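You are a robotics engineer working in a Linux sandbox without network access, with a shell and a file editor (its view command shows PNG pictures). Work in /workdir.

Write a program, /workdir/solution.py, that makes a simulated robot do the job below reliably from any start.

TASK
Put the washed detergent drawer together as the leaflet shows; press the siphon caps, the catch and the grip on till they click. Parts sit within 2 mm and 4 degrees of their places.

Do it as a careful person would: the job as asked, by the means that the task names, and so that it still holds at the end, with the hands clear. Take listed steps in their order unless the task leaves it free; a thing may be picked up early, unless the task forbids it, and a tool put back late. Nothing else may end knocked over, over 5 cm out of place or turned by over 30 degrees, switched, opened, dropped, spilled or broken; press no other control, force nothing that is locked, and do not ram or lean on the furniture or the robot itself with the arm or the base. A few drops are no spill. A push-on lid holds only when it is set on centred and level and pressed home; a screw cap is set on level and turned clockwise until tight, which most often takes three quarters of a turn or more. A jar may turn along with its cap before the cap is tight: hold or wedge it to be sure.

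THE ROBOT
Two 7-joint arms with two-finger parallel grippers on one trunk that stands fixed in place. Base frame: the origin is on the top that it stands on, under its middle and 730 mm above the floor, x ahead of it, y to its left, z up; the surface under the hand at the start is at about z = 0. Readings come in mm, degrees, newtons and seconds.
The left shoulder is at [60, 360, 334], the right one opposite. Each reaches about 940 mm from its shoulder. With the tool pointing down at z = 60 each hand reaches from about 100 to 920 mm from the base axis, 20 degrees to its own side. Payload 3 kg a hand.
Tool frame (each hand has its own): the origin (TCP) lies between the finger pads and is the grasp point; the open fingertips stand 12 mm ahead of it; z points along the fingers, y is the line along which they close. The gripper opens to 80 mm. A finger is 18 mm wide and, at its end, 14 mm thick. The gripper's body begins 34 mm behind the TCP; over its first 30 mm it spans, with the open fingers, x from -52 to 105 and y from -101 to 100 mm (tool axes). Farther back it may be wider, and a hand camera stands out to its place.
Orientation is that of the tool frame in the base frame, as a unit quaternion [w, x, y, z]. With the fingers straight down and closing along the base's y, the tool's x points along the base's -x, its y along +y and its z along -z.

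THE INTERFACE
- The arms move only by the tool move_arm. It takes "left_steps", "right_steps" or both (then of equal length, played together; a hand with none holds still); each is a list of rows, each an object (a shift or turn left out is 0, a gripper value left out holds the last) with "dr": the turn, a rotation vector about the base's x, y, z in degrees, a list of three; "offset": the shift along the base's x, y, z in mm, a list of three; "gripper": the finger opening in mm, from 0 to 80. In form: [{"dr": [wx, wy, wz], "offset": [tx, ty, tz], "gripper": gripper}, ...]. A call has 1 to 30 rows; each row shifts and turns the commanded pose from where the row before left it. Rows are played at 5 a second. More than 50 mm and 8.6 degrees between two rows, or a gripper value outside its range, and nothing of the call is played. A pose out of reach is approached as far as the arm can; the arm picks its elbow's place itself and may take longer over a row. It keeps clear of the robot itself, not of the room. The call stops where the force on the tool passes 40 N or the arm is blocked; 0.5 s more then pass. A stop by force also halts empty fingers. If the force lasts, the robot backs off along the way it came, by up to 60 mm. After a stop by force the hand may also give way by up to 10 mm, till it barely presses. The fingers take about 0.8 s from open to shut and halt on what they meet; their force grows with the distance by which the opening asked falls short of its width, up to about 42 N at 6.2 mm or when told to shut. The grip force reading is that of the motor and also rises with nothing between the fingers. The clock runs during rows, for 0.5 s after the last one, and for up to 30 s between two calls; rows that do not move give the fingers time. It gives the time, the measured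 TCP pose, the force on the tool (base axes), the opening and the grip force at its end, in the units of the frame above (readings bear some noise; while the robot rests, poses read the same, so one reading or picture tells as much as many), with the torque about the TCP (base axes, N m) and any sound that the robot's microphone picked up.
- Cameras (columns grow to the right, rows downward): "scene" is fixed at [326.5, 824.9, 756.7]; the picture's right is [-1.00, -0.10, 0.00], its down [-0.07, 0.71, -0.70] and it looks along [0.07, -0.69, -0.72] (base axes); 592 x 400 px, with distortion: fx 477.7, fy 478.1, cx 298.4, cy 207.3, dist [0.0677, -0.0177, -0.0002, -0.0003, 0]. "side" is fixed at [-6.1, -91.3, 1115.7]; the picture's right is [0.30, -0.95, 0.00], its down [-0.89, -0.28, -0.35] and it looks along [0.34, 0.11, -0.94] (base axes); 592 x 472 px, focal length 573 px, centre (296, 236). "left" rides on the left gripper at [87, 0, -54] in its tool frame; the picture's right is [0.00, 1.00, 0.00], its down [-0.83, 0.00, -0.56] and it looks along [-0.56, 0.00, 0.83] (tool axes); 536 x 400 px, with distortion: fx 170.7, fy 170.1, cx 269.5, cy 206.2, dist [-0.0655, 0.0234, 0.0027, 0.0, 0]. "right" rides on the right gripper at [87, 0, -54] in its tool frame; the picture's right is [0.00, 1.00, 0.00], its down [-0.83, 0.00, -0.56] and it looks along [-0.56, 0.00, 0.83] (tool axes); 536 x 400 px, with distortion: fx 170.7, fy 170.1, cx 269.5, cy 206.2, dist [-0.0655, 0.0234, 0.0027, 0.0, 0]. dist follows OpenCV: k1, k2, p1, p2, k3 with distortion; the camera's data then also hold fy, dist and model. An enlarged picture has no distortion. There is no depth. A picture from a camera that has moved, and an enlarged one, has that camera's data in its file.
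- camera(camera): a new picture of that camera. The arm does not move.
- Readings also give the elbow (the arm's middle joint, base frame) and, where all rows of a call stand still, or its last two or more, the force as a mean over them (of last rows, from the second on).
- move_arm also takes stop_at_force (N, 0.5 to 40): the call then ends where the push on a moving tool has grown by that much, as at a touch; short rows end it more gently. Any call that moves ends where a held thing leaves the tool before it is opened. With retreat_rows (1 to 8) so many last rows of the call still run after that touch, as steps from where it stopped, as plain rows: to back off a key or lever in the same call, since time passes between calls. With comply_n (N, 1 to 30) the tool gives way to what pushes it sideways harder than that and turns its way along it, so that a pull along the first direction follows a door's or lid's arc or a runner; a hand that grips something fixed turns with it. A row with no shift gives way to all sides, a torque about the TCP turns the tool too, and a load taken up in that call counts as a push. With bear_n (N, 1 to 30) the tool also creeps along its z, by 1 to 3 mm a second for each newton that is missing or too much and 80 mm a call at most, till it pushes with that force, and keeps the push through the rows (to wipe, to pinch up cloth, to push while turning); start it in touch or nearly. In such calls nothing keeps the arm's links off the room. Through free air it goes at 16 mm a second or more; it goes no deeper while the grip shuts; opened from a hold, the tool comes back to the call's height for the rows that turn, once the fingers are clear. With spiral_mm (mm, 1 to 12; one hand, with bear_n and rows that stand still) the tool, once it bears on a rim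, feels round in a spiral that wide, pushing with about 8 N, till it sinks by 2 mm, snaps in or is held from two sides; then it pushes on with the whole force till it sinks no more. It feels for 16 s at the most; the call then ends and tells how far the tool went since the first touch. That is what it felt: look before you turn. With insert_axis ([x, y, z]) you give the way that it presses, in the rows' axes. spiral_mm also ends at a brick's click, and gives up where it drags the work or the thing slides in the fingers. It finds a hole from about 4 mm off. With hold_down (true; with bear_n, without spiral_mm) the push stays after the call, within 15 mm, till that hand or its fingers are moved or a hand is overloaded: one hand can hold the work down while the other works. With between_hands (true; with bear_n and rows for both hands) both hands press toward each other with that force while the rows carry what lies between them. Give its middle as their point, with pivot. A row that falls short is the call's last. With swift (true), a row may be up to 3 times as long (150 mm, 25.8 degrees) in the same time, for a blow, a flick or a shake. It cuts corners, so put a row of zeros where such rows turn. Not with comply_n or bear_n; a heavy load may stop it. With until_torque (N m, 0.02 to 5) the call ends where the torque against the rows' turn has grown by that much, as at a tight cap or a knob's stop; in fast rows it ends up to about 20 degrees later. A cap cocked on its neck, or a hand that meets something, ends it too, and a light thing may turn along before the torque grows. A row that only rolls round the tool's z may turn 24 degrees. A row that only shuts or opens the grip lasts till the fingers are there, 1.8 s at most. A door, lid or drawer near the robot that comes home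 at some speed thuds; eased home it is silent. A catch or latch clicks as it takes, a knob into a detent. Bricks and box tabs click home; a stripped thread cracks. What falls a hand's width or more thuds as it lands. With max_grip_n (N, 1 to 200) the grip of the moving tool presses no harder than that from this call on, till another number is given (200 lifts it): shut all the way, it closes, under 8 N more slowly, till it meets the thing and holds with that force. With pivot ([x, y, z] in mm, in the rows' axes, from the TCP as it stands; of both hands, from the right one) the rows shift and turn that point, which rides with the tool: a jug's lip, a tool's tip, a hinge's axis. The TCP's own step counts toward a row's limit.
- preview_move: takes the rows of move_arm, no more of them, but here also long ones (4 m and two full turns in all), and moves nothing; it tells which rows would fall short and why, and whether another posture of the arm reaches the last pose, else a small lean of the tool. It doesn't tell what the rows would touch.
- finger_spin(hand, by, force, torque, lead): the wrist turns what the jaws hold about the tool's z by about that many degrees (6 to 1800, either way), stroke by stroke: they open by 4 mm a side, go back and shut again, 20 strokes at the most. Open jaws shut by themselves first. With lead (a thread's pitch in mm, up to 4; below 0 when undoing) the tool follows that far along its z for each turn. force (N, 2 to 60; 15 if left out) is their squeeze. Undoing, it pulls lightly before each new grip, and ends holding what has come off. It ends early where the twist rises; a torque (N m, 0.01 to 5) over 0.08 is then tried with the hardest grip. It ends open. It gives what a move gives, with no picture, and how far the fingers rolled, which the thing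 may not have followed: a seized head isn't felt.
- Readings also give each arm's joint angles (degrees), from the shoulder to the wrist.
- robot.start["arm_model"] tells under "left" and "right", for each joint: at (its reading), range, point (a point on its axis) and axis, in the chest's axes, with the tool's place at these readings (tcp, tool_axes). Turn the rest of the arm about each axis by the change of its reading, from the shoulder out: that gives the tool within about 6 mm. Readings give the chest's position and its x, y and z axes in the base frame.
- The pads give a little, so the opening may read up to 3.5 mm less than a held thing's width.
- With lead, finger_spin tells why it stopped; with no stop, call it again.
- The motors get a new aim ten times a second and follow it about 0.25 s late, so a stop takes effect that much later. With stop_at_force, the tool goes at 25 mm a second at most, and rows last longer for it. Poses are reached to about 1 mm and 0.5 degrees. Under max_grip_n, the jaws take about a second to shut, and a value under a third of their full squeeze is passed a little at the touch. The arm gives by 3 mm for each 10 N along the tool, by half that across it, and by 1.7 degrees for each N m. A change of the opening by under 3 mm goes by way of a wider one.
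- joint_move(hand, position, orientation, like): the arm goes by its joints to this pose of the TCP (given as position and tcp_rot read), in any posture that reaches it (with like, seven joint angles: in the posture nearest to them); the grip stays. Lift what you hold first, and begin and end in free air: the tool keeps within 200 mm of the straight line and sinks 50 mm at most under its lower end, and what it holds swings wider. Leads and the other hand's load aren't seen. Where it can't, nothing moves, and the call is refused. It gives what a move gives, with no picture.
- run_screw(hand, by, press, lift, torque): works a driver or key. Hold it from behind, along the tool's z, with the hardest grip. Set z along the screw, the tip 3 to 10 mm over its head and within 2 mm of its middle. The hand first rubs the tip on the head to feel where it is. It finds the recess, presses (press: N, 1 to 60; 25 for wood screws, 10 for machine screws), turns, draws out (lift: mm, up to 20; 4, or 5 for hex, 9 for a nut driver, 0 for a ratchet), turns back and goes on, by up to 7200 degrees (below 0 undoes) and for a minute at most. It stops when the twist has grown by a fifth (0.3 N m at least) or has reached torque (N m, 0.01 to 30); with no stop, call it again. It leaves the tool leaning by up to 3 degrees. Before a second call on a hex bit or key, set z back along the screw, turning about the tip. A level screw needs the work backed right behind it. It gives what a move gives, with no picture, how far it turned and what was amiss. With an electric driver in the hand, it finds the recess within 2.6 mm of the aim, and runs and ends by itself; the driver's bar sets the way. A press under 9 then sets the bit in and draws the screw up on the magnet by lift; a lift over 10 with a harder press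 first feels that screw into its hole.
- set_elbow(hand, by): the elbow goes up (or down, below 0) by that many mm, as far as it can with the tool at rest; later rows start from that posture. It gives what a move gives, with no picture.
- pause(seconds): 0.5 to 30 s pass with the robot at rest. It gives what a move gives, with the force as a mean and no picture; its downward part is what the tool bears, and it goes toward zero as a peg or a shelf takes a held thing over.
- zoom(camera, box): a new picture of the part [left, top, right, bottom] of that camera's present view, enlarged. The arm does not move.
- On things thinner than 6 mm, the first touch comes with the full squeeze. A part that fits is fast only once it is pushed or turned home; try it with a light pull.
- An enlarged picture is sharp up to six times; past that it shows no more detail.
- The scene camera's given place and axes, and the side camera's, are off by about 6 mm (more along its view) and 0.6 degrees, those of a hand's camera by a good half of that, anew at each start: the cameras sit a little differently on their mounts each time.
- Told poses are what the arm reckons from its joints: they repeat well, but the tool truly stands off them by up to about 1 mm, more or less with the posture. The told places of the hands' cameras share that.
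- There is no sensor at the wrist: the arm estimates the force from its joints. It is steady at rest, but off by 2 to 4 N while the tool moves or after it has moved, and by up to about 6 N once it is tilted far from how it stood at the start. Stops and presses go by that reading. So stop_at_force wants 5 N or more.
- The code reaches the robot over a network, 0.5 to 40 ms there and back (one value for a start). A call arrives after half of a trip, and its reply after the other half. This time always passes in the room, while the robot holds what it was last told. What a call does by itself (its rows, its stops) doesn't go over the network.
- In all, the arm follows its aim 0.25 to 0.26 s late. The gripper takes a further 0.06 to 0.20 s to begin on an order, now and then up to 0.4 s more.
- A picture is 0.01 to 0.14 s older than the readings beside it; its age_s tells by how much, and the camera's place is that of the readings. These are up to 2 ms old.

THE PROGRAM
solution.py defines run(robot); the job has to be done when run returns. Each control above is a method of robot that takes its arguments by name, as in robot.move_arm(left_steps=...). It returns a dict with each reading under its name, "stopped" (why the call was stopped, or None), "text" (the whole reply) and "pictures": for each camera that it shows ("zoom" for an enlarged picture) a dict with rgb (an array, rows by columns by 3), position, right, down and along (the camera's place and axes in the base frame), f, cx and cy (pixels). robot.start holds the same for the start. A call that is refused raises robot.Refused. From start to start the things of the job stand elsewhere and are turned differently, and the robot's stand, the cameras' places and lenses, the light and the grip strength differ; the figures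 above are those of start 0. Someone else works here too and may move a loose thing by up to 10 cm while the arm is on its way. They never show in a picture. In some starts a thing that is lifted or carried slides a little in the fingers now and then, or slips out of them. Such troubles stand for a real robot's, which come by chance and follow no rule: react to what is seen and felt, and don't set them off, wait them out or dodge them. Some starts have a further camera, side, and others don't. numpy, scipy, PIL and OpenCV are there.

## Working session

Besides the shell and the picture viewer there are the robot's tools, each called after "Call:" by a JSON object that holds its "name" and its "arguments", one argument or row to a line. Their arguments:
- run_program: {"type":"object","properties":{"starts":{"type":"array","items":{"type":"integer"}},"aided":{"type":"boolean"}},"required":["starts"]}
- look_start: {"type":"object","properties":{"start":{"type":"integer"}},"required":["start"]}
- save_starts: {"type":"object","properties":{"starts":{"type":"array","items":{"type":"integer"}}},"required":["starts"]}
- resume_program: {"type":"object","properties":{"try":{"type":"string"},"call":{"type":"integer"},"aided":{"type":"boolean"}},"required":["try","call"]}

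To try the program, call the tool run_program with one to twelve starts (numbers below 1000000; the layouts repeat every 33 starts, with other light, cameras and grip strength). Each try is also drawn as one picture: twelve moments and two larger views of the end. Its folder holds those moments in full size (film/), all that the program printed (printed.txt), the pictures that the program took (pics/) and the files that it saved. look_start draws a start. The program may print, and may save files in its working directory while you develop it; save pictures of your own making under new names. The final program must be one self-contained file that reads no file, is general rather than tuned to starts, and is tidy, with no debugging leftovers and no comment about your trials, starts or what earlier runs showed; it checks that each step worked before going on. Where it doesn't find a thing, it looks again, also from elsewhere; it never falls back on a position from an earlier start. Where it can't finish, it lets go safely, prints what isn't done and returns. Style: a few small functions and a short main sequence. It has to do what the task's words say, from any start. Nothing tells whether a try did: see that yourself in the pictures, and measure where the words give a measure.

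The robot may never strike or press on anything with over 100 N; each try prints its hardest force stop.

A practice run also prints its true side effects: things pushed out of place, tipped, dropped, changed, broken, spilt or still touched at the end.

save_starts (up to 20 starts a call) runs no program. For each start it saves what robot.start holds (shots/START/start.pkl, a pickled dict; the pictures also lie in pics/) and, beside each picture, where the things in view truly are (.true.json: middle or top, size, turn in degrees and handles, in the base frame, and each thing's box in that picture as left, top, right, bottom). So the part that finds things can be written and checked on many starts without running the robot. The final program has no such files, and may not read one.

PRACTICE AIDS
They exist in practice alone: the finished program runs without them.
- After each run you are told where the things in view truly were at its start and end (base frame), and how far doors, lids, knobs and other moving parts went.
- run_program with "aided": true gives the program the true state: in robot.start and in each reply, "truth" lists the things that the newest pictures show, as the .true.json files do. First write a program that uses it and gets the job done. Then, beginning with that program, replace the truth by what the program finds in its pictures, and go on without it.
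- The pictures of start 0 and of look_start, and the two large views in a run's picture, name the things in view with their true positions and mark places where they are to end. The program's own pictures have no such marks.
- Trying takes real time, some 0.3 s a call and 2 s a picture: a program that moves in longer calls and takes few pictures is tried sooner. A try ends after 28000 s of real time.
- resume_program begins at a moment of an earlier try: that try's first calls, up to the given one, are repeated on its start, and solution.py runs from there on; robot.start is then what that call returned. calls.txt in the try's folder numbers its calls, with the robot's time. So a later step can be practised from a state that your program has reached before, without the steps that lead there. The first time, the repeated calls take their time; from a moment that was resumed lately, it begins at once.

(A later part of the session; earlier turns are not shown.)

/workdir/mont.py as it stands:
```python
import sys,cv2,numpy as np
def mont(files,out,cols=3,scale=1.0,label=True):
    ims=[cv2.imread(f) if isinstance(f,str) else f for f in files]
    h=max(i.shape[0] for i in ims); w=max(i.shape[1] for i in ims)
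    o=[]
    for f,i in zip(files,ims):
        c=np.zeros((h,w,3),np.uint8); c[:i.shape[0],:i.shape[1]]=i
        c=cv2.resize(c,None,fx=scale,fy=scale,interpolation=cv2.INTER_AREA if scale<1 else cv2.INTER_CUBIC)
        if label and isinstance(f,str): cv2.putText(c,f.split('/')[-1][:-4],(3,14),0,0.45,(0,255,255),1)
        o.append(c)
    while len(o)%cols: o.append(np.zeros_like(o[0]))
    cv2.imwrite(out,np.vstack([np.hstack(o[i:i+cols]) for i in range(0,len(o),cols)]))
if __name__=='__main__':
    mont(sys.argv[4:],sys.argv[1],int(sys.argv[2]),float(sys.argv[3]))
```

```bash
cd /workdir && cat src/c_arm.py src/d_motion.py
```

```text
# ---------------------------------------------------------------- the arms' kinematics and outline

LINKS = [(Z, (0, 0, 0)), (Y, (0, 0, 0)), (Z, (0, 0, 0)), (Y, (82.5, 0, 316)),
         (Z, (-82.5, 0, 384)), (Y, (0, 0, 0)), (Z, (-88, 0, 207))]
LINK_BALLS = [
    [ball(0, -25, -75, 58), ball(0, -62, 0, 66)],
    [ball(0, 62, 0, 66), ball(0, 25, 75, 58), ball(0, 0, 140, 58), ball(0, 0, 195, 56)],
    [ball(10, 5, 245, 55), ball(50, 30, 285, 54), ball(82.5, 55, 316, 57)],
    [ball(0, -55, 0, 57), ball(-45, -28, 42, 54), ball(-82.5, 0, 100, 56)],
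    [ball(0, 0, -228, 56), ball(0, 32, -170, 44), ball(0, 62, -115, 36), ball(0, 72, -60, 40), ball(0, 75, 0, 54)],
    [ball(0, -5, 0, 52), ball(-88, 0, -36, 47), ball(-88, 0, 20, 48), ball(-88, 0, 75, 47)]]
FOOT = [block((-140, 20), (-78, 78), (-334, -322), 14), ball(0, 0, -300, 76), ball(-70, 0, -295, 80),
        ball(-10, 0, -245, 70), ball(0, 0, -195, 58), ball(0, 0, -150, 58), ball(0, 0, -115, 58)]
MAST = [ball(0, 0, 22, 54), block((-100, 72), (-26, 26), (40, 98))] + [
    ball(-0.2 * h, 0, 98 + h, 24) for h in range(15, 700, 30)]
EASY_POSTURE = np.array([0, -10, 0, 135, 0, 55, -30])
DOWN = turn(Y, 180)


def finger_blocks(opening):
    half = opening / 2
    return [block((-width, width), (side * (half + inner), side * (half + outer)), zs)
            for width, inner, outer, zs in ((9, 0, 14, (-6, 12)), (10, 6, 21, (-18, -6)), (10.5, 4, 27, (-34, -18)))
            for side in SIDES]


PALM = [block((-20, 20), (-101, 101), (-60, -34), 3), block((-31, 31), (-103, 103), (-130, -55), 3),
        block((-52, -20), (-20, 20), (-85, -42), 3), block((72, 105), (-14, 14), (-78, -42), 3),
        block((30, 90), (-7, 7), (-105, -72), 3)]


def link_poses(shoulder, joints):
    """The poses of the seven links for each row of joint angles; the last is the tool's."""
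    pose, poses = shoulder, []
    for (axis, offset), angle in zip(LINKS, np.asarray(joints, float).T):
        pose = pose @ shift(*offset) @ turn(axis, angle)
        poses.append(pose)
    return poses


def postures(shoulder, limits, tool):
    """Joint angles within the limits that give the tool this pose, with the last joint sampled."""
    last, wrist_side, shoulder_side = np.array(list(product(np.arange(*limits[6], 4), SIDES, SIDES))).T
    wrist = inv(shoulder) @ tool @ turn(Z, -last) @ inv(shift(*LINKS[6][1]))
    back = inv(wrist)[:, :3, 3]
    upper, fore = np.array(LINKS[3][1]), np.array(LINKS[4][1])
    with np.errstate(invalid='ignore'):
        bend = np.arccos(((back ** 2).sum(1) - upper @ upper - fore @ fore) / (2 * norm(upper) * norm(fore)))
        elbow = np.degrees(bend + np.arctan2(upper[X], upper[Z]) - np.arctan2(fore[X], fore[Z]))
        plain = -(turn(Y, -elbow)[:, :3, :3] @ upper + fore)
        roll = 90 + wrist_side * np.degrees(np.arccos(-back[:, Y] / plain[:, X]))
    pitch = np.degrees(np.arctan2(plain[:, X] * np.cos(np.radians(roll)), plain[:, Z])
                       - np.arctan2(back[:, X], back[:, Z]))
    rest = wrist @ turn(Y, -pitch) @ turn(Z, -roll) @ turn(Y, -elbow)
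    first = np.degrees([np.arctan2(shoulder_side * rest[:, Y, Z], shoulder_side * rest[:, X, Z]),
                        shoulder_side * np.arccos(rest[:, Z, Z].clip(-1, 1)),
                        np.arctan2(shoulder_side * rest[:, Z, Y], -shoulder_side * rest[:, Z, X])])
    joints = np.column_stack([(np.column_stack([*first, elbow, roll, pitch]) + 180) % 360 - 180, last])
    return joints[slack(limits, joints) >= 0]


def slack(limits, joints):
    return np.minimum(joints - limits[:, 0], limits[:, 1] - joints).min(-1)


def follow(shoulder, joints, tool):
    """The postures that these turn into when the tool goes to a pose nearby."""
    for _ in range(4):
        links = link_poses(shoulder, joints)
        axes = np.stack([link[:, :3, axis] for link, (axis, _) in zip(links, LINKS)], 1)
        levers = np.stack([(links[-1] - link)[:, :3, 3] for link in links], 1)
        effect = np.concatenate([np.radians(np.cross(axes, levers)), axes], 2)
        error = step_between(links[-1], tool)[..., None]
        joints = joints + (effect @ np.linalg.solve(effect.swapaxes(1, 2) @ effect + 1e-3 * np.eye(6), error))[..., 0]
    return joints


# ---------------------------------------------------------------- moving the arms

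class Bench:
    """The robot, and where everything is believed to be."""

    def __init__(self, robot):
        self.robot, self.readings = robot, dict(robot.start)
        self.arms = [Arm(self, 'left'), Arm(self, 'right')]
        self.area = np.array([(-100, -490), (720, 490)])        # the part of the table known to be free of walls
        self.poses, self.fitted, self.views = {}, [], []

    def call(self, control, **arguments):
        reply = getattr(self.robot, control)(**arguments)
        self.readings.update(reply)
        return reply

    def note(self, thing, pose):
        """Records where a thing is; what is fitted to the drawer body goes along with it."""
        for part in self.fitted if thing is BODY else []:
            self.poses[part] = pose @ inv(self.poses[BODY]) @ self.poses[part]
        self.poses[thing] = pose

    def things(self, *but):
        blocks = [placed(pose, thing.shape.blocks) for thing, pose in self.poses.items() if thing not in but]
        return np.vstack(blocks or [np.zeros((0, 16))])

    def obstacles(self, *but):
        """The things, the table and its two walls; till the leaflet is found, all room that it might take up."""
        (far, left), wide = self.area[1], (-1500, 1500)
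        room = [block(wide, wide, (-100, 0)), block((far, 1500), wide, wide), block(wide, (left, 1500), wide)]
        if LEAFLET not in self.poses:
            room.append(block((150, 1500), wide, (0, 275)))
        return np.vstack([placed(np.eye(4), room), self.things(*but)])


class Arm:
    REST = np.array([0, -40, 0, 105, 0, 115, 0.])

    def __init__(self, bench, name):
        self.bench, self.name = bench, name
        model = bench.readings['arm_model'][name]
        self.signs = np.where(np.arange(7) % 2, 1, np.sign(model['axis'][0][Z]))
        self.limits = np.sort(np.array(model['range']) * self.signs[:, None])
        self.shoulder = shift(*np.add(bench.readings['chest position'], model['point'][0]))
        self.first_picture = bench.readings['pictures'][name]
        self.bias = np.zeros(3)                     # from the told tool position to that of the latest picture
        self.told_mount = inv(self.tool) @ camera_pose(self.first_picture)
        self.mount = self.told_mount
        self.load, self.hold = None, None           # what is held, and its pose in the tool frame

    def read(self, what):
        return np.array(self.bench.readings[f'{self.name}_{what}'])

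    @property
    def other(self):
        return next(arm for arm in self.bench.arms if arm is not self)

    @property
    def joints(self):
        return self.read('joint angles') * self.signs

    @property
    def opening(self):
        return float(self.read('grip_width'))

    @property
    def tool(self):
        pose = shift(*self.read('position') + self.bias)
        pose[:3, :3] = Rotation.from_quat(np.roll(self.read('tcp_rot'), -1)).as_matrix()
        return pose

    def hand(self, tools, opening=None, load=None):
        """The blocks of the hand at these poses, with a load (thing, pose in the tool frame) or what it holds now."""
        blocks = [placed(tools, PALM + finger_blocks(self.opening if opening is None else opening))]
        thing, hold = load or (self.load, self.hold)
        if thing:
            blocks.append(placed(tools @ hold, thing.shape.blocks))
        return np.concatenate(blocks, -2)

    def outline(self, joints):
        links = link_poses(self.shoulder, joints)
        return np.vstack([placed(self.shoulder, FOOT), *map(placed, links, LINK_BALLS + [PALM + finger_blocks(self.opening)])])

    def neighbours(self):
        """The mast and the other arm, which makes way unless it holds something."""
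        other = self.other
        return np.vstack([placed(np.eye(4), MAST), other.outline(other.joints if other.load else self.REST)])

    def clearance(self, joints, obstacles, **hand):
        """For each posture, the arm's distance from the obstacles and from the robot itself."""
        links = link_poses(self.shoulder, joints)
        limbs = [*map(placed, links, LINK_BALLS), self.hand(links[-1], **hand)]
        foot = placed(np.tile(self.shoulder, (len(joints), 1, 1)), FOOT)
        own = gap(np.concatenate(limbs[4:], 1), np.concatenate([foot, limbs[0], limbs[1][:, :2]], 1))
        limbs = np.concatenate(limbs[2:], 1)
        return gap(limbs, obstacles), np.minimum(own, gap(limbs, self.neighbours()))

    def strain(self, joints):
        """How awkward each posture is, and how far from the present one."""
        return (norm((joints - EASY_POSTURE) * [0.5, 0.3, 1, 0.3, 1, 0.3, 0.2], axis=-1) / 100
                + norm(joints - self.joints, axis=-1) / 300 + 5 / (1 + slack(self.limits, joints).clip(0)))

    def reach(self, stroke, obstacles, **hand):
        """The cost and posture at the stroke's first pose from which the tool best goes through the others."""
        joints = postures(self.shoulder, self.limits, stroke[-1])
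        cost = np.zeros(len(joints))
        for tool in reversed(stroke):
            if not len(joints):
                break
            joints = follow(self.shoulder, joints, tool)
            free, own = self.clearance(joints, obstacles, **hand)
            missed = abs(link_poses(self.shoulder, joints)[-1] - tool).max((1, 2))
            good = (free > 0.5) & (own > 5) & (slack(self.limits, joints) > 2) & (missed < 0.5)
            joints, cost = joints[good], np.maximum(cost, self.strain(joints) + (30 - own) ** 2 / 100)[good]
        return (cost.min(), joints[cost.argmin()]) if len(joints) else (np.inf, None)

    def route(self, goal):
        """Postures that lead to the goal by clear straight moves of the joints."""
        obstacles, ends, random = self.bench.obstacles(), np.array([self.joints, goal]), np.random.default_rng(0)
        at_ends = np.array(self.clearance(ends, obstacles))

        def clear(joints):
            need = at_ends[..., None] - 2 + 0.4 * norm(joints - ends[:, None], axis=2)
            return (np.array(self.clearance(joints, obstacles)) > need.min(1).clip(None, 20)).all(0)

        vias = ends[0] + random.uniform(-0.1, 1.1, (150, 1)).clip(0, 1) * (ends[1] - ends[0])
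        vias += random.uniform(0, 1, (150, 1)) * ((self.REST - vias) * random.uniform(0, 1, (150, 7))
                                                  + random.normal(0, 20, (150, 7)))
        nodes = np.vstack([ends, vias[clear(vias) & (slack(self.limits, vias) > 5)]])
        lengths = norm(nodes[:, None] - nodes, axis=2) + 40
        for _ in range(300):
            towards, path = dijkstra(lengths, indices=1, return_predecessors=True)[1], [0]
            while towards[path[-1]] >= 0:
                a, b = path[-1], towards[path[-1]]
                if not clear(np.linspace(nodes[a], nodes[b], int(lengths[a, b] / 3))).all():
                    lengths[a, b] = lengths[b, a] = np.inf
                    break
                path.append(b)
            if path[-1] == 1:
                return nodes[path[1:]]
        raise Failed(f'the {self.name} arm has no clear way')

    def go(self, goal):
        """Moves through free air into a posture."""
        if abs(goal - self.joints).max() < 1:
            return
        if goal is not self.REST and not self.other.load:
            self.other.go(self.REST)
        for joints in self.route(goal):
            tool = link_poses(self.shoulder, joints)[-1]
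            try:
                reply = self.bench.call('joint_move', hand=self.name, position=tool[:3, 3].tolist(),
                                        orientation=np.roll(Rotation.from_matrix(tool[:3, :3]).as_quat(), 1).tolist(),
                                        like=(joints * self.signs).tolist())
            except self.bench.robot.Refused as why:
                raise Failed(f'the {self.name} arm could not move: {why}') from why
            if reply['stopped']:
                raise Failed(reply['stopped'])

    def rows(self, goal, pace):
        step = step_between(self.tool, goal)
        count = int(np.clip(np.ceil(max(norm(step[:3]) / pace, norm(step[3:]) / 8)), 1, 28))
        return [{'offset': (step[:3] / count).tolist(), 'dr': (step[3:] / count).tolist()}] * count

    def play(self, rows, **options):
        return self.bench.call('move_arm', **{self.name + '_steps': rows}, **options)

    def slide(self, goal, pace=20, **options):
        """Moves the tool straight to a pose."""
        return self.play(self.rows(goal, pace), **options)

    def open(self, width):
        return self.play([{'gripper': float(np.clip(width, 0, 80))}])

    def picture(self, points=None):
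        """A view from the hand's camera, enlarged to the given points if there are any."""
        if points is None:
            picture = self.bench.robot.camera(camera=self.name)['pictures'][self.name]
        else:
            size = np.array(self.first_picture['rgb'].shape[1::-1])
            rays = carry(inv(self.tool @ self.mount), points)
            pixels = cv2.projectPoints((rays / rays[:, 2:].clip(1)).clip(-2, 2), np.zeros(3), np.zeros(3),
                                       lens_of(self.first_picture), np.array(self.first_picture.get('dist', [0.] * 5)))[0][:, 0]
            low = (pixels.min(0) - 12).clip(0, size - 30)
            high = (pixels.max(0) + 12).clip(low + 30, size)
            picture = self.bench.robot.zoom(camera=self.name, box=[int(v) for v in (*low, *high)])['pictures']['zoom']
        view = View(self, picture)
        self.bias = view.tool[:3, 3] - self.read('position')
        return view

    def viewpoints(self, points, used=()):
        """Costs and postures from which the camera sees the points from another side than the used views, best first."""
        middle, obstacles, found = points.mean(0), self.bench.obstacles(), []
        near = max(190, 1.5 * norm(points - middle, axis=1).max())
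        screens = np.vstack([obstacles, placed(self.shoulder, FOOT), self.neighbours()])
        screens = screens[(abs(screens[:, :3] - middle) > np.ptp(points, axis=0) / 2).any(1)]
        for yaw, (far, lean) in product(range(0, 360, 30), ((1, -10), (1.1, 5), (1.5, -10), (1.3, 20), (2, 0))):
            tool = turn(Z, yaw) @ DOWN @ turn(Y, lean)
            camera = tool @ self.mount
            eye = middle - near * far * camera[:3, Z]
            hidden = screened((points + middle) / 2, eye, screens).mean()
            stale = sum(max(0, camera[:3, Z] @ view.camera[:3, Z] - 0.5) for view in used)
            joints = postures(self.shoulder, self.limits, shift(*eye - camera[:3, 3]) @ tool)[::3]
            found += zip(self.strain(joints) + 2 * far + 6 * hidden + 6 * stale, joints)
        found.sort(key=lambda option: option[0])
        for first in range(0, len(found), 50):
            batch = found[first:first + 50]
            free = np.minimum(*self.clearance(np.array([joints for _, joints in batch]), obstacles))
            yield from (option for option, distance in zip(batch, free) if distance > 25)
```

```bash
cd /workdir && cat src/e_vision.py src/f_finding.py
```

```text
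# ---------------------------------------------------------------- seeing

# Ranges of lightness, of red over blue and of green, each in per cent (logarithmic) against the table's colour.
COLOURS = {'table': [(-60, 40), (-12, 11), (-5, 4)], 'white': [(-10, 130), (17, 48), (-3, 9)],
           'pale': [(22, 120), (-14, 9), (-3, 7)], 'grey': [(-110, 42), (7, 44), (-4, 7)],
           'black': [(-130, 12), (13, 34), (-4, 5)], 'wood': [(-90, 60), (55, 108), (0, 15)],
           'yellow': [(-110, 70), (85, 190), (17, 60)], 'teal': [(-140, 50), (-60, 40), (14, 42)],
           'blue': [(-120, 60), (-100, -19), (-10, 7)], 'green': [(-110, 70), (2, 48), (22, 70)],
           'red': [(-130, 50), (55, 170), (-60, -15)]}
SHADES = np.array([[1 / 3, 1 / 3, 1 / 3], [1, 0, -1], [-1 / 2, 1, -1 / 2]]).T * 100


def camera_pose(picture):
    pose = shift(*picture['position'])
    pose[:3, :3] = Rotation.from_matrix(np.column_stack([picture[k] for k in ('right', 'down', 'along')])).as_matrix()
    return pose


def lens_of(picture):
    return np.array([[picture['f'], 0, picture['cx'] - 0.5],
                     [0, picture.get('fy', picture['f']), picture['cy'] - 0.5], [0, 0, 1]])


class View:
    """A picture from a hand's camera."""

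    def __init__(self, arm, picture):
        self.arm, self.lens = arm, lens_of(picture)
        self.tool = camera_pose(picture) @ inv(arm.told_mount)
        self.robot = np.vstack([placed(np.eye(4), MAST)] + [each.outline(each.joints) for each in arm.bench.arms])
        self.rgb = picture['rgb']
        if 'dist' in picture:
            self.rgb = cv2.undistort(self.rgb, self.lens, np.array(picture['dist'], float))
        self.tones = np.log(cv2.GaussianBlur(self.rgb.astype(np.float32), (0, 0), 0.7) + 12)
        self.size = np.array(self.rgb.shape[1::-1])

    @property
    def camera(self):
        return self.tool @ self.arm.mount

    def pixels(self, points):
        rays = carry(self.lens @ inv(self.camera)[:3], points)
        return rays[..., :2] / rays[..., 2:].clip(1, None)

    def sample(self, image, points):
        pixels = self.pixels(points).astype(np.float32)
        return cv2.remap(image, pixels, None, cv2.INTER_LINEAR, borderMode=cv2.BORDER_REPLICATE)

    def shows(self, points, screens):
        inside = (abs(self.pixels(points) - self.size / 2) < self.size / 2 - 4).all(1)
        inside[inside] = ~screened(points[inside], self.camera[:3, 3], np.vstack([self.robot, screens]))
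        return inside

    @cached_property
    def shades(self):
        """Lightness, red over blue and green of each pixel, against the blue table around it."""
        shades = (self.tones @ SHADES).astype(np.float32)
        table = abs(shades[..., 1] - np.percentile(shades[..., 1], 10) - 2) < 10
        shades -= np.median(shades[table], 0)
        nearby = cv2.GaussianBlur(np.dstack([shades * table[..., None], table]), (0, 0), 45)
        return shades - nearby[..., :3] / (nearby[..., 3:] + 0.03)

    def likeness(self, colour):
        low, high = np.transpose(COLOURS[colour])
        return (0.5 + np.minimum(self.shades - low, high - self.shades) / (16, 5, 4)).min(2).clip(0, 1)

    def clear_part(self, screens, area):
        """For each pixel, whether it looks down into the area, past the robot and the screens."""
        columns, rows = self.size // 5
        pixels = box(np.linspace(0, self.size[0], columns), np.linspace(0, self.size[1], rows), (1,))
        rays, eye = pixels @ (self.camera[:3, :3] @ inv(self.lens)).T, self.camera[:3, 3]
        points = eye + rays * (14 - eye[Z]) / rays[:, Z:].clip(None, -0.1)
        clear = self.shows(points, screens) & ((area[0] < points[:, :2]) & (points[:, :2] < area[1])).all(1)
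        return cv2.resize(clear.reshape(columns, rows).T.astype(np.float32), self.size) > 0.99


def grid(area, height, spacing=5):
    return np.mgrid[area[0][X]:area[1][X]:spacing, area[0][Y]:area[1][Y]:spacing, height:height + 1].T[0].astype(float)


def colour_vote(colour, views, screens, area):
    """A function that tells for points what share of the views shows this colour there."""
    clear = [view.clear_part(screens + 6 * np.isin(range(16), (3, 4, 5)), area) for view in views]
    maps = [np.dstack([view.likeness(colour) * part, part]).astype(np.float32) for view, part in zip(views, clear)]

    def vote(points):
        total = sum(view.sample(image, points) for view, image in zip(views, maps))
        return (total[..., 0] + 0.1) / (total[..., 1] + 0.5)
    return vote


def candidates(thing, vote, area, rests):
    """A few distinct poses at which the thing would fill a patch of its colour, each with its merit."""
    random, shape = np.random.default_rng(0), thing.shape
    inside, around = shape.probes(random)

    def merit(poses):
        filled, spilt = ((vote(p @ poses[:, :3, :3].swapaxes(1, 2) + poses[:, None, :3, 3]) ** 2).mean(1) for p in (inside, around))
        return filled - spilt

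    found = []
    for rest in rests:
        height = abs(carry(rest, shape.size))[Z] / 2
        places = grid(area, height)
        odds = vote(places).ravel().astype(float) ** 5
        spots = np.column_stack([random.choice(places.reshape(-1, 3), 3000, p=odds / odds.sum())[:, :2], random.uniform(0, 360, 3000)])
        for keep, scatter in ((100, 0.2), (50, 0.12), (25, 0.08), (12, 0.05), (8, 0.03), (6, 0.02), (6, 0.01), (3, 0)):
            poses = turn(Z, spots[:, 2])
            poses[:, :2, 3], poses[:, Z, 3] = spots[:, :2], height
            poses = poses @ rest @ shift(*-shape.middle)
            merits, best = merit(poses), []
            for i in np.argsort(-merits):
                if len(best) < keep and (norm(spots[best, :2] - spots[i, :2], axis=1) > 3 * shape.size.max() / (keep + 5)).all():
                    best.append(i)
            jitter = random.normal(0, scatter, (800 // len(best), len(best), 3)) * (shape.size.max() / 2, shape.size.max() / 2, 200)
            jitter[0] = 0
            spots = (spots[best] + jitter).reshape(-1, 3)
        found += zip(merits[best], poses[best])
    return sorted(found, key=lambda option: -option[0])


STRIDES = np.arange(-24, 25)


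def edge_evidence(thing, pose, view, screens, reach):
    eye = view.camera[:3, 3]
    points, ways = thing.shape.edges(carry(inv(pose), eye))
    points, ways = carry(pose, points), ways @ pose[:3, :3].T
    shown = view.shows(points, screens)
    if not shown.any():
        return np.zeros((0, 6)), np.zeros((0, len(STRIDES)))
    points, ways = points[shown], ways[shown]
    across = unit(np.cross(ways, points - eye))
    stride = np.maximum(reach / STRIDES[-1], 0.4 * (points - eye) @ view.camera[:3, Z] / view.lens[0, 0])[:, None]
    lines = points[:, None] + (across * stride)[:, None] * STRIDES[:, None]
    tones = np.mean([view.sample(view.tones, lines + (k * ways * stride)[:, None]) for k in (-6, -3, 0, 3, 6)], 0)
    slope = (gaussian_filter1d(tones, 1, axis=1, order=1, mode='nearest') ** 2).sum(2)
    peaks = (slope == maximum_filter1d(slope, 3)) * 1.4 * slope / (slope + 2 * gaussian_filter1d(slope, 8) + 0.02 ** 2)
    return np.hstack([across, np.radians(np.cross(points - pose[:3, 3], across))]) / stride, peaks


def fit(thing, guess, views, screens, leeway, reaches=(16, 6, 2.5, 1.5), axes=np.eye(4)):
    """The pose at which the thing's edges best match the views, and how well (0 to 1). The leeway is how far the
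    guess may be off along and about the axes; each round looks as far as its reach to both sides of every edge."""
    pose, random, frame = guess, np.random.default_rng(0), np.kron(np.eye(2), axes[:3, :3]) / leeway
    prior = frame @ frame.T
    for reach in reaches:
        effect, peaks = map(np.vstack, zip(*[edge_evidence(thing, pose, view, screens, reach) for view in views]))
        if len(peaks) < 20:
            return guess, 0
        spread = gaussian_filter1d(peaks, 2, axis=1) * 5
        spread[:, [0, -1]] = 0
        drift, step = step_between(guess, pose), np.zeros(6)
        scatter = inv(effect.T @ effect / len(effect) / 6 ** 2 + prior)
        for _ in range(8):
            steps = random.multivariate_normal(step, scatter, 400)
            places = (effect @ steps.T + len(STRIDES) / 2).astype(int).clip(0, len(STRIDES) - 1)
            merit = np.take_along_axis(spread, places, 1).mean(0) - 0.004 * norm((steps + drift) @ frame, axis=1) ** 2
            best = steps[merit.argsort()[-30:]]
            step, scatter = best.mean(0), np.cov(best.T) * 1.2
        step = best[-1]
        for width in (2, 2, 2, 1.5, 1.5, 1.5):
            near = peaks * np.exp(-0.5 * ((STRIDES - (effect @ step)[:, None]) / width) ** 2) / len(peaks)
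            step = np.linalg.solve(effect.T @ (effect * near.sum(1)[:, None]) + 0.1 * prior,
                                   effect.T @ near @ STRIDES - 0.1 * prior @ drift)
        pose = nudged(pose, step)
    weights = (unit(effect[:, :3]) @ turn(Z, np.arange(0, 180, 5))[:, :3, X].T) ** 4
    return pose, len(peaks) * (near.max(1).mean() + (near.max(1) @ weights / weights.sum(0)).min()) / 2


# ---------------------------------------------------------------- finding the things

GOOD_MATCH = 0.27


def survey(bench):
    """Takes fresh wide views of the whole table."""
    bench.views = []
    for arm, side in zip(bench.arms, (1, -1)):
        for x, y, yaw in ((330, 340, 0), (240, 130, 20), (400, 60, 50), (560, 330, 165)):
            tool = turn(Z, -side * yaw) @ DOWN @ turn(Y, 15)
            tool = shift(*(x, side * y, 480) - (tool @ arm.mount)[:3, 3]) @ tool
            joints = arm.reach([tool], bench.obstacles())[1]
            if joints is not None:
                arm.go(joints)
                bench.views.append(arm.picture())


def measure_table(bench):
    everywhere = np.array([(-300, -1100), (1000, 1100)])
    places = grid(everywhere, 0, 10)
    table = colour_vote('table', bench.views, bench.things(), everywhere)(places) > 0.6
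    xs, ys = places[0, table.sum(0) > 35, X], places[table.sum(1) > 25, 0, Y]
    bench.area = np.array([(xs.min(), ys.min()), (xs.max(), ys.max())])


def leeway_of(thing, pose):
    """How far the pose of a thing at rest may be off."""
    return (8, 8, 0.8, 0.4, 0.4, 6) if pose[Z, Z] > 0.99 and thing is not LONG else (8, 8, 3, 3, 3, 6)


def variants(thing, pose):
    """The poses that a rough look may have taken for this one."""
    poses = [pose @ flip for flip in thing.shape.lookalikes()]
    return [p for p in poses if p[Z, Z] > pose[Z, Z] - 0.5 and abs(p[Z, :3] @ pose[Z, :3]) > 0.7]


def search(bench, thing):
    """Rough poses of the thing in the wide views, likeliest first."""
    screens, found = bench.things(thing), []
    vote = colour_vote(thing.colour, bench.views, screens, bench.area)
    options = candidates(thing, vote, bench.area, [np.eye(4)] + [turn(X, 90)] * (thing is LONG))
    for merit, guess in options:
        if merit > 0.4 * options[0][0]:
            size = thing.shape.size.max()
            leeway = np.maximum(leeway_of(thing, guess), (size / 10, size / 10, 2, 0, 0, 0))
            pose, match = max((fit(thing, pose, bench.views, screens, leeway, (size / 5, 16))
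                               for pose in variants(thing, guess)), key=lambda result: result[1])
            found.append((merit * match, pose))
    return [pose for _, pose in sorted(found, key=lambda option: -option[0])]


def look_at(thing, pose, arms, used=()):
    """A close view of a thing, from another side than the used views."""
    points = carry(pose, thing.shape.bounds)
    options = [(cost, joints, arm) for arm in arms for cost, joints in islice(arm.viewpoints(points, used), 0, 20, 5)]
    for _, joints, arm in sorted(options, key=lambda option: option[0]):
        with suppress(Failed):
            arm.go(joints)
            return arm.picture(points)
    raise Failed(f'no camera gets a view of the {thing.name}')


def inspect(bench, thing, guess, arms):
    """Looks closely where the thing is supposed to be, till it is clear how it lies. Tells whether it is there."""
    screens, views, pose = bench.things(thing), [], guess
    reaches = (max(16, thing.shape.size.max() / 6), 16, 6, 2.5, 1.5)
    while len(views) < 4:
        views.append(look_at(thing, pose, arms, views))
        leeway = leeway_of(thing, guess)
        pose = max((fit(thing, p, views[-1:], screens, leeway, reaches) for p in variants(thing, pose)),
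                   key=lambda result: result[1])[0]
        options = variants(thing, pose)
        matches = np.array([[fit(thing, p, [view], screens, leeway, (4, 1.5))[1] for view in views] for p in options])
        order = np.argsort(-matches.sum(1))
        pose, best, rivals = options[order[0]], matches[order[0]], matches[order[1:]].sum(1)
        if best[-1] > GOOD_MATCH and best.sum() - rivals.max(initial=0) > 0.1:
            break
        if best.max() < GOOD_MATCH:
            pose = guess
            if len(views) == 2:
                return False
    bench.note(thing, pose)
    return True


def calibrate(arm):
    """Finds how the camera truly sits on the hand, from views of the drawer body from three sides."""
    bench, views = arm.bench, []
    while len(views) < 3:
        views.append(look_at(BODY, bench.poses[BODY], [arm], views))
    fits = [fit(BODY, bench.poses[BODY], [view], bench.things(BODY), (8, 8, 5, 0.6, 0.6, 4)) for view in views]
    if min(match for _, match in fits) < GOOD_MATCH:
        raise Failed('the drawer body is not where it was')
    seen = [carry(inv(view.camera) @ pose, BODY.shape.bounds) for view, (pose, _) in zip(views, fits)]

    def unpack(x):
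        return arm.told_mount @ nudged(np.eye(4), x[:6]), shift(*x[6:8]) @ turn(Z, x[8])

    def misfit(x):
        mount, body = unpack(x)
        errors = [carry(view.tool @ mount, corners) - carry(body, BODY.shape.bounds) for view, corners in zip(views, seen)]
        return np.append(errors, x[:6] / (4, 4, 4, 0.5, 0.5, 0.5))

    body = fits[0][0]
    best = least_squares(misfit, [*np.zeros(6), *body[:2, 3], np.degrees(np.arctan2(body[Y, X], body[X, X]))])
    if abs(best.fun).max() > 3:
        raise Failed('the drawer body moved while it was measured')
    arm.mount, bench.poses[BODY] = unpack(best.x)


def locate(bench, thing):
    """Finds the thing exactly: where it was last seen, or else anywhere on the table."""
    if thing in bench.poses and inspect(bench, thing, bench.poses[thing], bench.arms):
        return
    bench.poses.pop(thing, None)
    survey(bench)
    if not any(inspect(bench, thing, guess, bench.arms) for guess in search(bench, thing)[:4]):
        raise Failed(f'the {thing.name} was not found')


def take_stock(bench):
    for arm in bench.arms:
        arm.slide(shift(-40, 0, 60) @ arm.tool, 40)
    survey(bench)
    measure_table(bench)
    for thing in (LEAFLET, BODY):
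        bench.note(thing, search(bench, thing)[0])
    for arm in reversed(bench.arms):
        calibrate(arm)
    for thing in (RACK, *STEPS[1:], LONG):
        bench.note(thing, search(bench, thing)[0])
```

```bash
cd /workdir && cat src/g_handling.py src/x_debug.py ds.py rl.py
```

```text
# ---------------------------------------------------------------- handling the things

PICK_SLACK, RELEASE_SLACK, HOVER = 18, 12, 60


def holds(thing):
    """The ways to hold a thing: how unsteady each is, the thing's pose in the tool frame, and its width there."""
    found = []
    for (point, closing, width), flip, lean in product(thing.pinches, (0, 180), range(0, 360, 15)):
        tool, approach = shift(*point), ACROSS if closing @ UP else -UP
        tool[:3, :3] = np.column_stack([np.cross(closing, approach), closing, approach])
        found.append((norm(point[:2]) / 40, inv(tool @ turn(Z, flip) @ turn(Y, lean)), width))
    free = gap(placed(np.array([hold for _, hold, _ in found]), thing.shape.blocks), placed(np.eye(4), PALM))
    return [option for option, distance in zip(found, free) if distance > 2]


def lift_height(bench, thing, pose):
    """How far the thing has to rise from a pose to be clear of what is around it."""
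    heights = np.arange(0, 90, 2)
    lifted = placed(np.array([shift(z=height) @ pose for height in heights]), thing.shape.blocks)
    return heights[gap(lifted, bench.obstacles(thing, LEAFLET)) < 6].max(initial=0) + 2


def hand_cost(arm, thing, pose, options, slack_):
    """For each hold, how awkward the hand alone stands at the thing."""
    tools = np.array([pose @ inv(hold) for _, hold, _ in options])
    hands = np.array([arm.hand(tool, width + slack_) for tool, (_, _, width) in zip(tools, options)])
    free = gap(hands[:, :len(PALM) + 6], bench_obstacles := arm.bench.obstacles(thing))
    near = gap(hands[:, :len(PALM) + 6], bench_obstacles[1:], 12)
    return np.where(free > 1, np.degrees(np.arccos(-tools[:, Z, Z].clip(-1, 1))) / 20 + (12 - near) / 5, np.inf)


def pick_stroke(pose, hold):
    tool = pose @ inv(hold)
    return [tool @ shift(z=-HOVER), tool @ shift(z=-HOVER / 2), shift(z=30) @ tool, tool]


def put_stroke(bench, thing, pose, hold):
    tool, height = pose @ inv(hold), lift_height(bench, thing, pose) + 25
    return [shift(z=height) @ tool, shift(z=height / 2) @ tool, tool]


def plan_transfer(bench, thing, targets):
    """The best arm, hold and postures to take the thing from where it is to one of the target poses."""
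    pose, options, obstacles, tries, best = bench.poses[thing], holds(thing), bench.obstacles(thing), [], (np.inf,)
    at_pick = hand_cost(bench.arms[0], thing, pose, options, PICK_SLACK) + [unsteady for unsteady, _, _ in options]
    for target in targets:
        costs = at_pick + 2 * hand_cost(bench.arms[0], thing, target, options, RELEASE_SLACK)
        tries += [(cost, i, target) for i, cost in enumerate(costs) if cost < np.inf]

    @cache
    def picking(arm, i):
        return arm.reach(pick_stroke(pose, options[i][1]), obstacles, opening=options[i][2] + PICK_SLACK)

    for (cost, i, target), arm in product(sorted(tries, key=lambda option: option[0]), bench.arms):
        if cost + 2.5 < best[0] and cost + picking(arm, i)[0] + 1 < best[0]:
            _, hold, width = options[i]
            putting = arm.reach(put_stroke(bench, thing, target, hold), obstacles, opening=width + RELEASE_SLACK)
            best = min(best, (cost + picking(arm, i)[0] + putting[0], arm, hold, width, picking(arm, i)[1], target),
                       key=lambda option: option[0])
    return best


def seats(bench, thing):
    return [bench.poses[BODY] @ thing.seat @ turn(Z, angle) for angle in thing.alike]


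def settle(arm, goal):
    """Brings the tool exactly to a pose nearby."""
    for _ in range(4):
        error = step_between(arm.tool, goal)
        if norm(error[:3]) < 0.5 and norm(error[3:]) < 0.3:
            return
        arm.slide(goal)


def pick(arm, thing, hold, width, joints):
    bench = arm.bench
    arm.go(joints)
    guess = bench.poses[thing]
    view = arm.picture(carry(guess, thing.shape.bounds))
    pose, match = fit(thing, guess, [view], bench.things(thing), np.minimum(leeway_of(thing, guess), 3), (8, 3, 1.5, 1))
    if match < GOOD_MATCH:
        raise Failed(f'the {thing.name} is not where it was')
    if len(thing.alike) > 2:
        pose[:3, :3] = guess[:3, :3]
    bench.note(thing, pose)
    arm.open(width + PICK_SLACK)
    arm.slide(pose @ inv(hold) @ shift(z=-30))
    settle(arm, pose @ inv(hold))
    arm.hold = inv(arm.tool) @ pose
    arm.open(0)
    if not width - 4 < arm.opening < width + 2:
        raise Failed(f'the fingers missed the {thing.name}')
    arm.slide(shift(z=lift_height(bench, thing, pose) + 25) @ arm.tool, 10)
    arm.load = thing
    del bench.poses[thing]


def aim(arm, target):
    """Measures the held thing and the drawer body together; gives the tool pose that puts one on the other."""
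    bench, thing = arm.bench, arm.load
    held = arm.tool @ arm.hold
    view = arm.picture(carry(held, thing.shape.bounds))
    held, match = fit(thing, view.tool @ arm.hold, [view], bench.things(), (2, 1, 1, 0.5, 1.5, 0.5), (6, 2.5, 1.5, 1), arm.tool)
    if match > GOOD_MATCH:
        arm.hold = inv(view.tool) @ held
    view = arm.picture(carry(bench.poses[BODY], BODY.shape.bounds))
    screens = np.vstack([bench.things(BODY), placed(held, thing.shape.blocks)])
    body, match = fit(BODY, bench.poses[BODY], [view], screens, (4, 4, 0.8, 0.4, 0.4, 2), (10, 4, 2, 1.5))
    if match < GOOD_MATCH - 0.05:
        raise Failed('the drawer body is not where it was')
    bench.note(BODY, body)
    return body @ target @ inv(arm.hold)


def insert(arm, thing, width, target):
    bench = arm.bench
    stroke = put_stroke(bench, thing, bench.poses[BODY] @ target, arm.hold)
    arm.go(arm.reach(stroke[:-1] + [shift(z=3) @ stroke[-1]], bench.obstacles(BODY, *bench.fitted))[1])
    seated = aim(arm, target)
    settle(arm, shift(z=lift_height(bench, thing, bench.poses[BODY] @ target) - 3) @ seated)
    arm.slide(shift(z=-3) @ seated, 2, stop_at_force=10)
    print('  left over', step_between(seated, arm.tool).round(1))
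    if thing.clicks or arm.tool[Z, 3] - seated[Z, 3] > 1.5:
        arm.slide(shift(z=-12) @ arm.tool, 1, stop_at_force=25)
        print('  left over', step_between(seated, arm.tool).round(1))
    arm.open(width + RELEASE_SLACK)
    arm.load = None
    bench.note(thing, bench.poses[BODY] @ target)
    bench.fitted.append(thing)
    arm.slide(arm.tool @ shift(z=-HOVER))
    arm.open(80)


def check(arm, thing, target):
    bench, views = arm.bench, []
    for _ in range(2):
        views.append(look_at(BODY, bench.poses[BODY], [arm], views))
        body, match = fit(BODY, bench.poses[BODY], views[-1:], bench.things(BODY), (6, 6, 0.8, 0.4, 0.4, 3))
        bench.note(BODY, body)
        view = arm.picture(carry(bench.poses[thing], thing.shape.bounds))
        pose, good = fit(thing, bench.poses[thing], [view], bench.things(thing), (0.5, 0.5, 4, 1, 1, 0.5), (8, 3, 1.5))
        print('  CHECK', thing.name, step_between(target, inv(body) @ pose).round(1), round(match, 2), round(good, 2))


def assemble(bench, thing):
    locate(bench, thing)
    plan = plan_transfer(bench, thing, seats(bench, thing))
    if plan[0] == np.inf:
        raise Failed('no plan')
    _, arm, hold, width, joints, target = plan
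    target = inv(bench.poses[BODY]) @ target
    pick(arm, thing, hold, width, joints)
    insert(arm, thing, width, target)
    check(arm, thing, target)


def run(robot):
    bench = Bench(robot)
    take_stock(bench)
    for thing in STEPS:
        assemble(bench, thing)


# ================================================================ practice only
import pickle, sys, time, traceback, re
np.set_printoptions(suppress=True, precision=1, linewidth=200)
_D = dict(views=[], fits=[], marks=[]); _LOG = open('log.txt', 'w'); _B = []
def _log(*a):
    print('%4d %5.0f' % (_D.get('n', 0), _B[0].readings['t'] if _B else 0), *a, file=_LOG, flush=True)
def _p(pose): return f"{pose[:3,3]} yaw {np.degrees(np.arctan2(pose[1,0],pose[0,0])):.1f} tilt {np.degrees(np.arccos(min(1,abs(pose[2,2])))):.1f}"
class _Robot:
    def __init__(s, r): s.r = r; s.start = r.start; s.Refused = r.Refused; s.seen = {}
    def __getattr__(s, name):
        def f(**k):
            _D['n'] = _D.get('n', 0) + 1; who = sys._getframe(1)
            while who.f_code.co_name in ('call', 'play', 'slide', 'open'): who = who.f_back
            try: r = getattr(s.r, name)(**k)
            except s.Refused as e: _log('REFUSED', name, e); raise
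            for t in r.get('truth') or []:
                key = t['name'], tuple(t['centre']), t['yaw'], t['tilt']
                if key not in s.seen: s.seen[key] = 1; _log('   truth', *key)
            if name in ('move_arm', 'joint_move', 'pause'):
                h = k.get('hand') or ('left' if 'left_steps' in k else 'right'); rows = k.get(h + '_steps', [])
                extra = [l for l in r['text'].splitlines() if l.strip() and not re.match(r'(t:|left_|right_|chest|truth)', l)]
                _log('  ', who.f_code.co_name, h[0], name[:5], len(rows) or '', np.sum([x.get('offset', [0, 0, 0]) for x in rows], 0) if rows else '',
                     {a: b for a, b in k.items() if a not in ('hand', 'position', 'orientation', 'like', h + '_steps')} or '', '->', r[h + '_position'], 'F', r[h + '_ft_force'], 'w', r[h + '_grip_width'], ' '.join(extra)[:260])
            return r
        return f
_view = View.__init__
def _init(s, arm, picture):
    _view(s, arm, picture); s.index = len(_D['views']); _B[:] = [arm.bench]
    _D['views'].append(dict(jpg=cv2.imencode('.jpg', s.rgb, [1, 96, cv2.IMWRITE_JPEG_SAMPLING_FACTOR, cv2.IMWRITE_JPEG_SAMPLING_FACTOR_444])[1], lens=s.lens, tool=s.tool, robot=s.robot, arm=arm.name, mount=arm.mount, n=_D['n'], wide='dist' in picture,
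                            poses={t.name: p for t, p in arm.bench.poses.items()}))
View.__init__ = _init
_fit = fit
def fit(thing, guess, views, screens, *a, **k):
    pose, match = _fit(thing, guess, views, screens, *a, **k)
    if len(views) == 1:
        _log('   fit', len(_D['fits']), 'view', views[0].index, thing.name, 'match %.2f' % match, 'moved', step_between(guess, pose), _p(pose))
        _D['fits'].append(dict(view=views[0].index, thing=thing.name, guess=guess, pose=pose, match=match, screens=screens, a=a, k=k))
    return pose, match
def _traced(name):
    f = globals()[name]
    def g(*a, **k):
        label = ' '.join([name] + [x.name for x in a if isinstance(x, (Thing, Arm))]); _log('>', label); t = time.process_time()
        if _B:
            b = _B[0]; _D['marks'].append(dict(label=label, n=_D['n'], poses={t.name: p for t, p in b.poses.items()}, fitted=[t.name for t in b.fitted], area=b.area, views=[v.index for v in b.views],
                readings={k: v for k, v in b.readings.items() if k.startswith(('left', 'right'))}, arms=[(x.mount, x.load and x.load.name, x.hold) for x in b.arms]))
        try: out = f(*a, **k)
        except Failed as e: _log('< FAILED', label, ':', e); raise
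        _log('<', label, 'cpu %.0f' % (time.process_time() - t), _p(out[0]) if name == 'search' and out else out if isinstance(out, (bool, float, np.bool_)) else ''); return out
    globals()[name] = g
for _n in 'survey search inspect calibrate locate plan_transfer pick aim insert check assemble hand_over set_down press_home seated refresh clear_away'.split():
    if _n in globals(): _traced(_n)
_run = run
def run(robot):
    t = time.time()
    try: _run(_Robot(robot))
    except Exception: print(traceback.format_exc()[-500:]); _log(traceback.format_exc())
    finally:
        _D['start'] = robot.start; pickle.dump(_D, open('log.pkl', 'wb')); print('real %.0f cpu %.0f' % (time.time() - t, time.process_time()))
"""offline access to the collected pictures through the program's own classes"""
import glob,pickle,time,sys,os
os.environ['OPENBLAS_NUM_THREADS']='1'
import numpy as np
np.set_printoptions(suppress=True,precision=2,linewidth=170)
for f in sorted(glob.glob('/workdir/src/[a-h]_*.py')): exec(compile(open(f).read(),f,'exec'))
from mont import mont
NAMES={'detergent drawer body':BODY,'leaflet':LEAFLET,'long divider':LONG,'short divider':SHORT,'liquid gate':GATE,'filling cover':COVER,'front panel':PANEL,'pull grip':GRIP,'release catch':CATCH}
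ALL=[LEAFLET,BODY,RACK]+STEPS; BY={t.name:t for t in ALL}
def true_poses(truth):
    out={}; caps=[STEPS[3],STEPS[4]]
    for t in truth:
        th=NAMES.get(t['name']) or caps.pop(0)
        tilt=90 if t['tilt']>45 else 0
        out[th]=shift(*t['centre'])@turn(Z,t['yaw'])@turn(X,tilt)@shift(*-th.shape.middle)
    if SHORT in out: out[RACK]=shift(*out[SHORT][:2,3])
    return out
class R: pass
def dataset(n,run='008'):
    L,S=pickle.load(open(f'/workdir/runs/{run}_start{n}/log.pkl','rb')); r=R(); r.start=S; b=Bench(r); V=[]
    for l in L:
        b.readings.update(l['state']); v=View(b.arms[l['cam']=='right'],l); v.tag=l['tag']; V.append(v)
    return b,V,true_poses(S['truth'])
RUNS=[35,37,42,44,50,52,57,59,63,65]
def draw(v,items,sc=1,screens=None,text=''):
    im=cv2.resize(v.rgb[:,:,::-1],None,fx=sc,fy=sc,interpolation=cv2.INTER_CUBIC if sc>1 else cv2.INTER_AREA)
    for th,pose in items:
        p=carry(pose,th.shape.edges(carry(inv(pose),v.camera[:3,3]))[0]); p=p[v.shows(p,np.zeros((0,16)) if screens is None else screens)]
        for q in v.pixels(p): cv2.circle(im,tuple((((q+.5)*sc-.5)*16).round().astype(int)),8,(0,255,255) if th is CATCH else (0,0,255),-1,cv2.LINE_AA,4)
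    cv2.putText(im,text,(3,14),0,0.5,(0,255,255),1)
    return im
"""run logs: python3 rl.py RUN cols scale f12 v7 ... (f = fit overlay, v = plain view, w = view with all believed poses); RUN:f12 for other runs"""
from ds import *
class Stub: pass
_C={}
def runlog(r):
    if r not in _C: _C[r]=pickle.load(open(glob.glob(f'/workdir/runs/*{r}/log.pkl' if 'start' in r else f'/workdir/runs/*_start{r}/log.pkl') and sorted(glob.glob(f'/workdir/runs/*{r}/log.pkl' if 'start' in r else f'/workdir/runs/*_start{r}/log.pkl'))[-1],'rb'))
    return _C[r]
def view(D,i):
    d=D['views'][i]; v=View.__new__(View); v.arm=Stub(); v.arm.mount=d['mount']; v.arm.name=d['arm']; v.lens,v.tool,v.robot=d['lens'],d['tool'],d['robot']
    v.rgb=cv2.imdecode(d['jpg'],1); v.tones=np.log(cv2.GaussianBlur(v.rgb.astype(np.float32),(0,0),0.7)+12); v.size=np.array(v.rgb.shape[1::-1]); v.poses={BY[k]:p for k,p in d['poses'].items()}; return v
def bench_at(D,k):
    m=D['marks'][k] if isinstance(k,int) else [m for m in D['marks'] if k in m['label']][-1]; r=R(); r.start=D['start']; b=Bench(r); b.readings.update(m['readings'])
    b.poses={BY[n]:p for n,p in m['poses'].items()}; b.fitted=[BY[n] for n in m['fitted']]; b.area=m['area']; b.views=[view(D,i) for i in m['views']]
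    for a,(mt,ld,h) in zip(b.arms,m['arms']): a.mount,a.load,a.hold=mt,ld and BY[ld],h
    for v in b.views: v.arm=b.arms[v.arm.name=='right']
    return b
if __name__=='__main__':
    ims=[]
    for a in sys.argv[4:]:
        r,a=a.split(':') if ':' in a else (sys.argv[1],a); D=runlog(r); i=int(a[1:])
        if a[0]=='f': f=D['fits'][i]; ims.append(draw(view(D,f['view']),[(BY[f['thing']],f['pose'])],1,f['screens'],f"{r} {a} {f['match']:.2f}"))
        else: v=view(D,i); ims.append(draw(v,v.poses.items() if a[0]=='w' else [],1,None,f'{r} {a}'))
    mont(ims,'pics/m.png',int(sys.argv[2]),float(sys.argv[3]))
```

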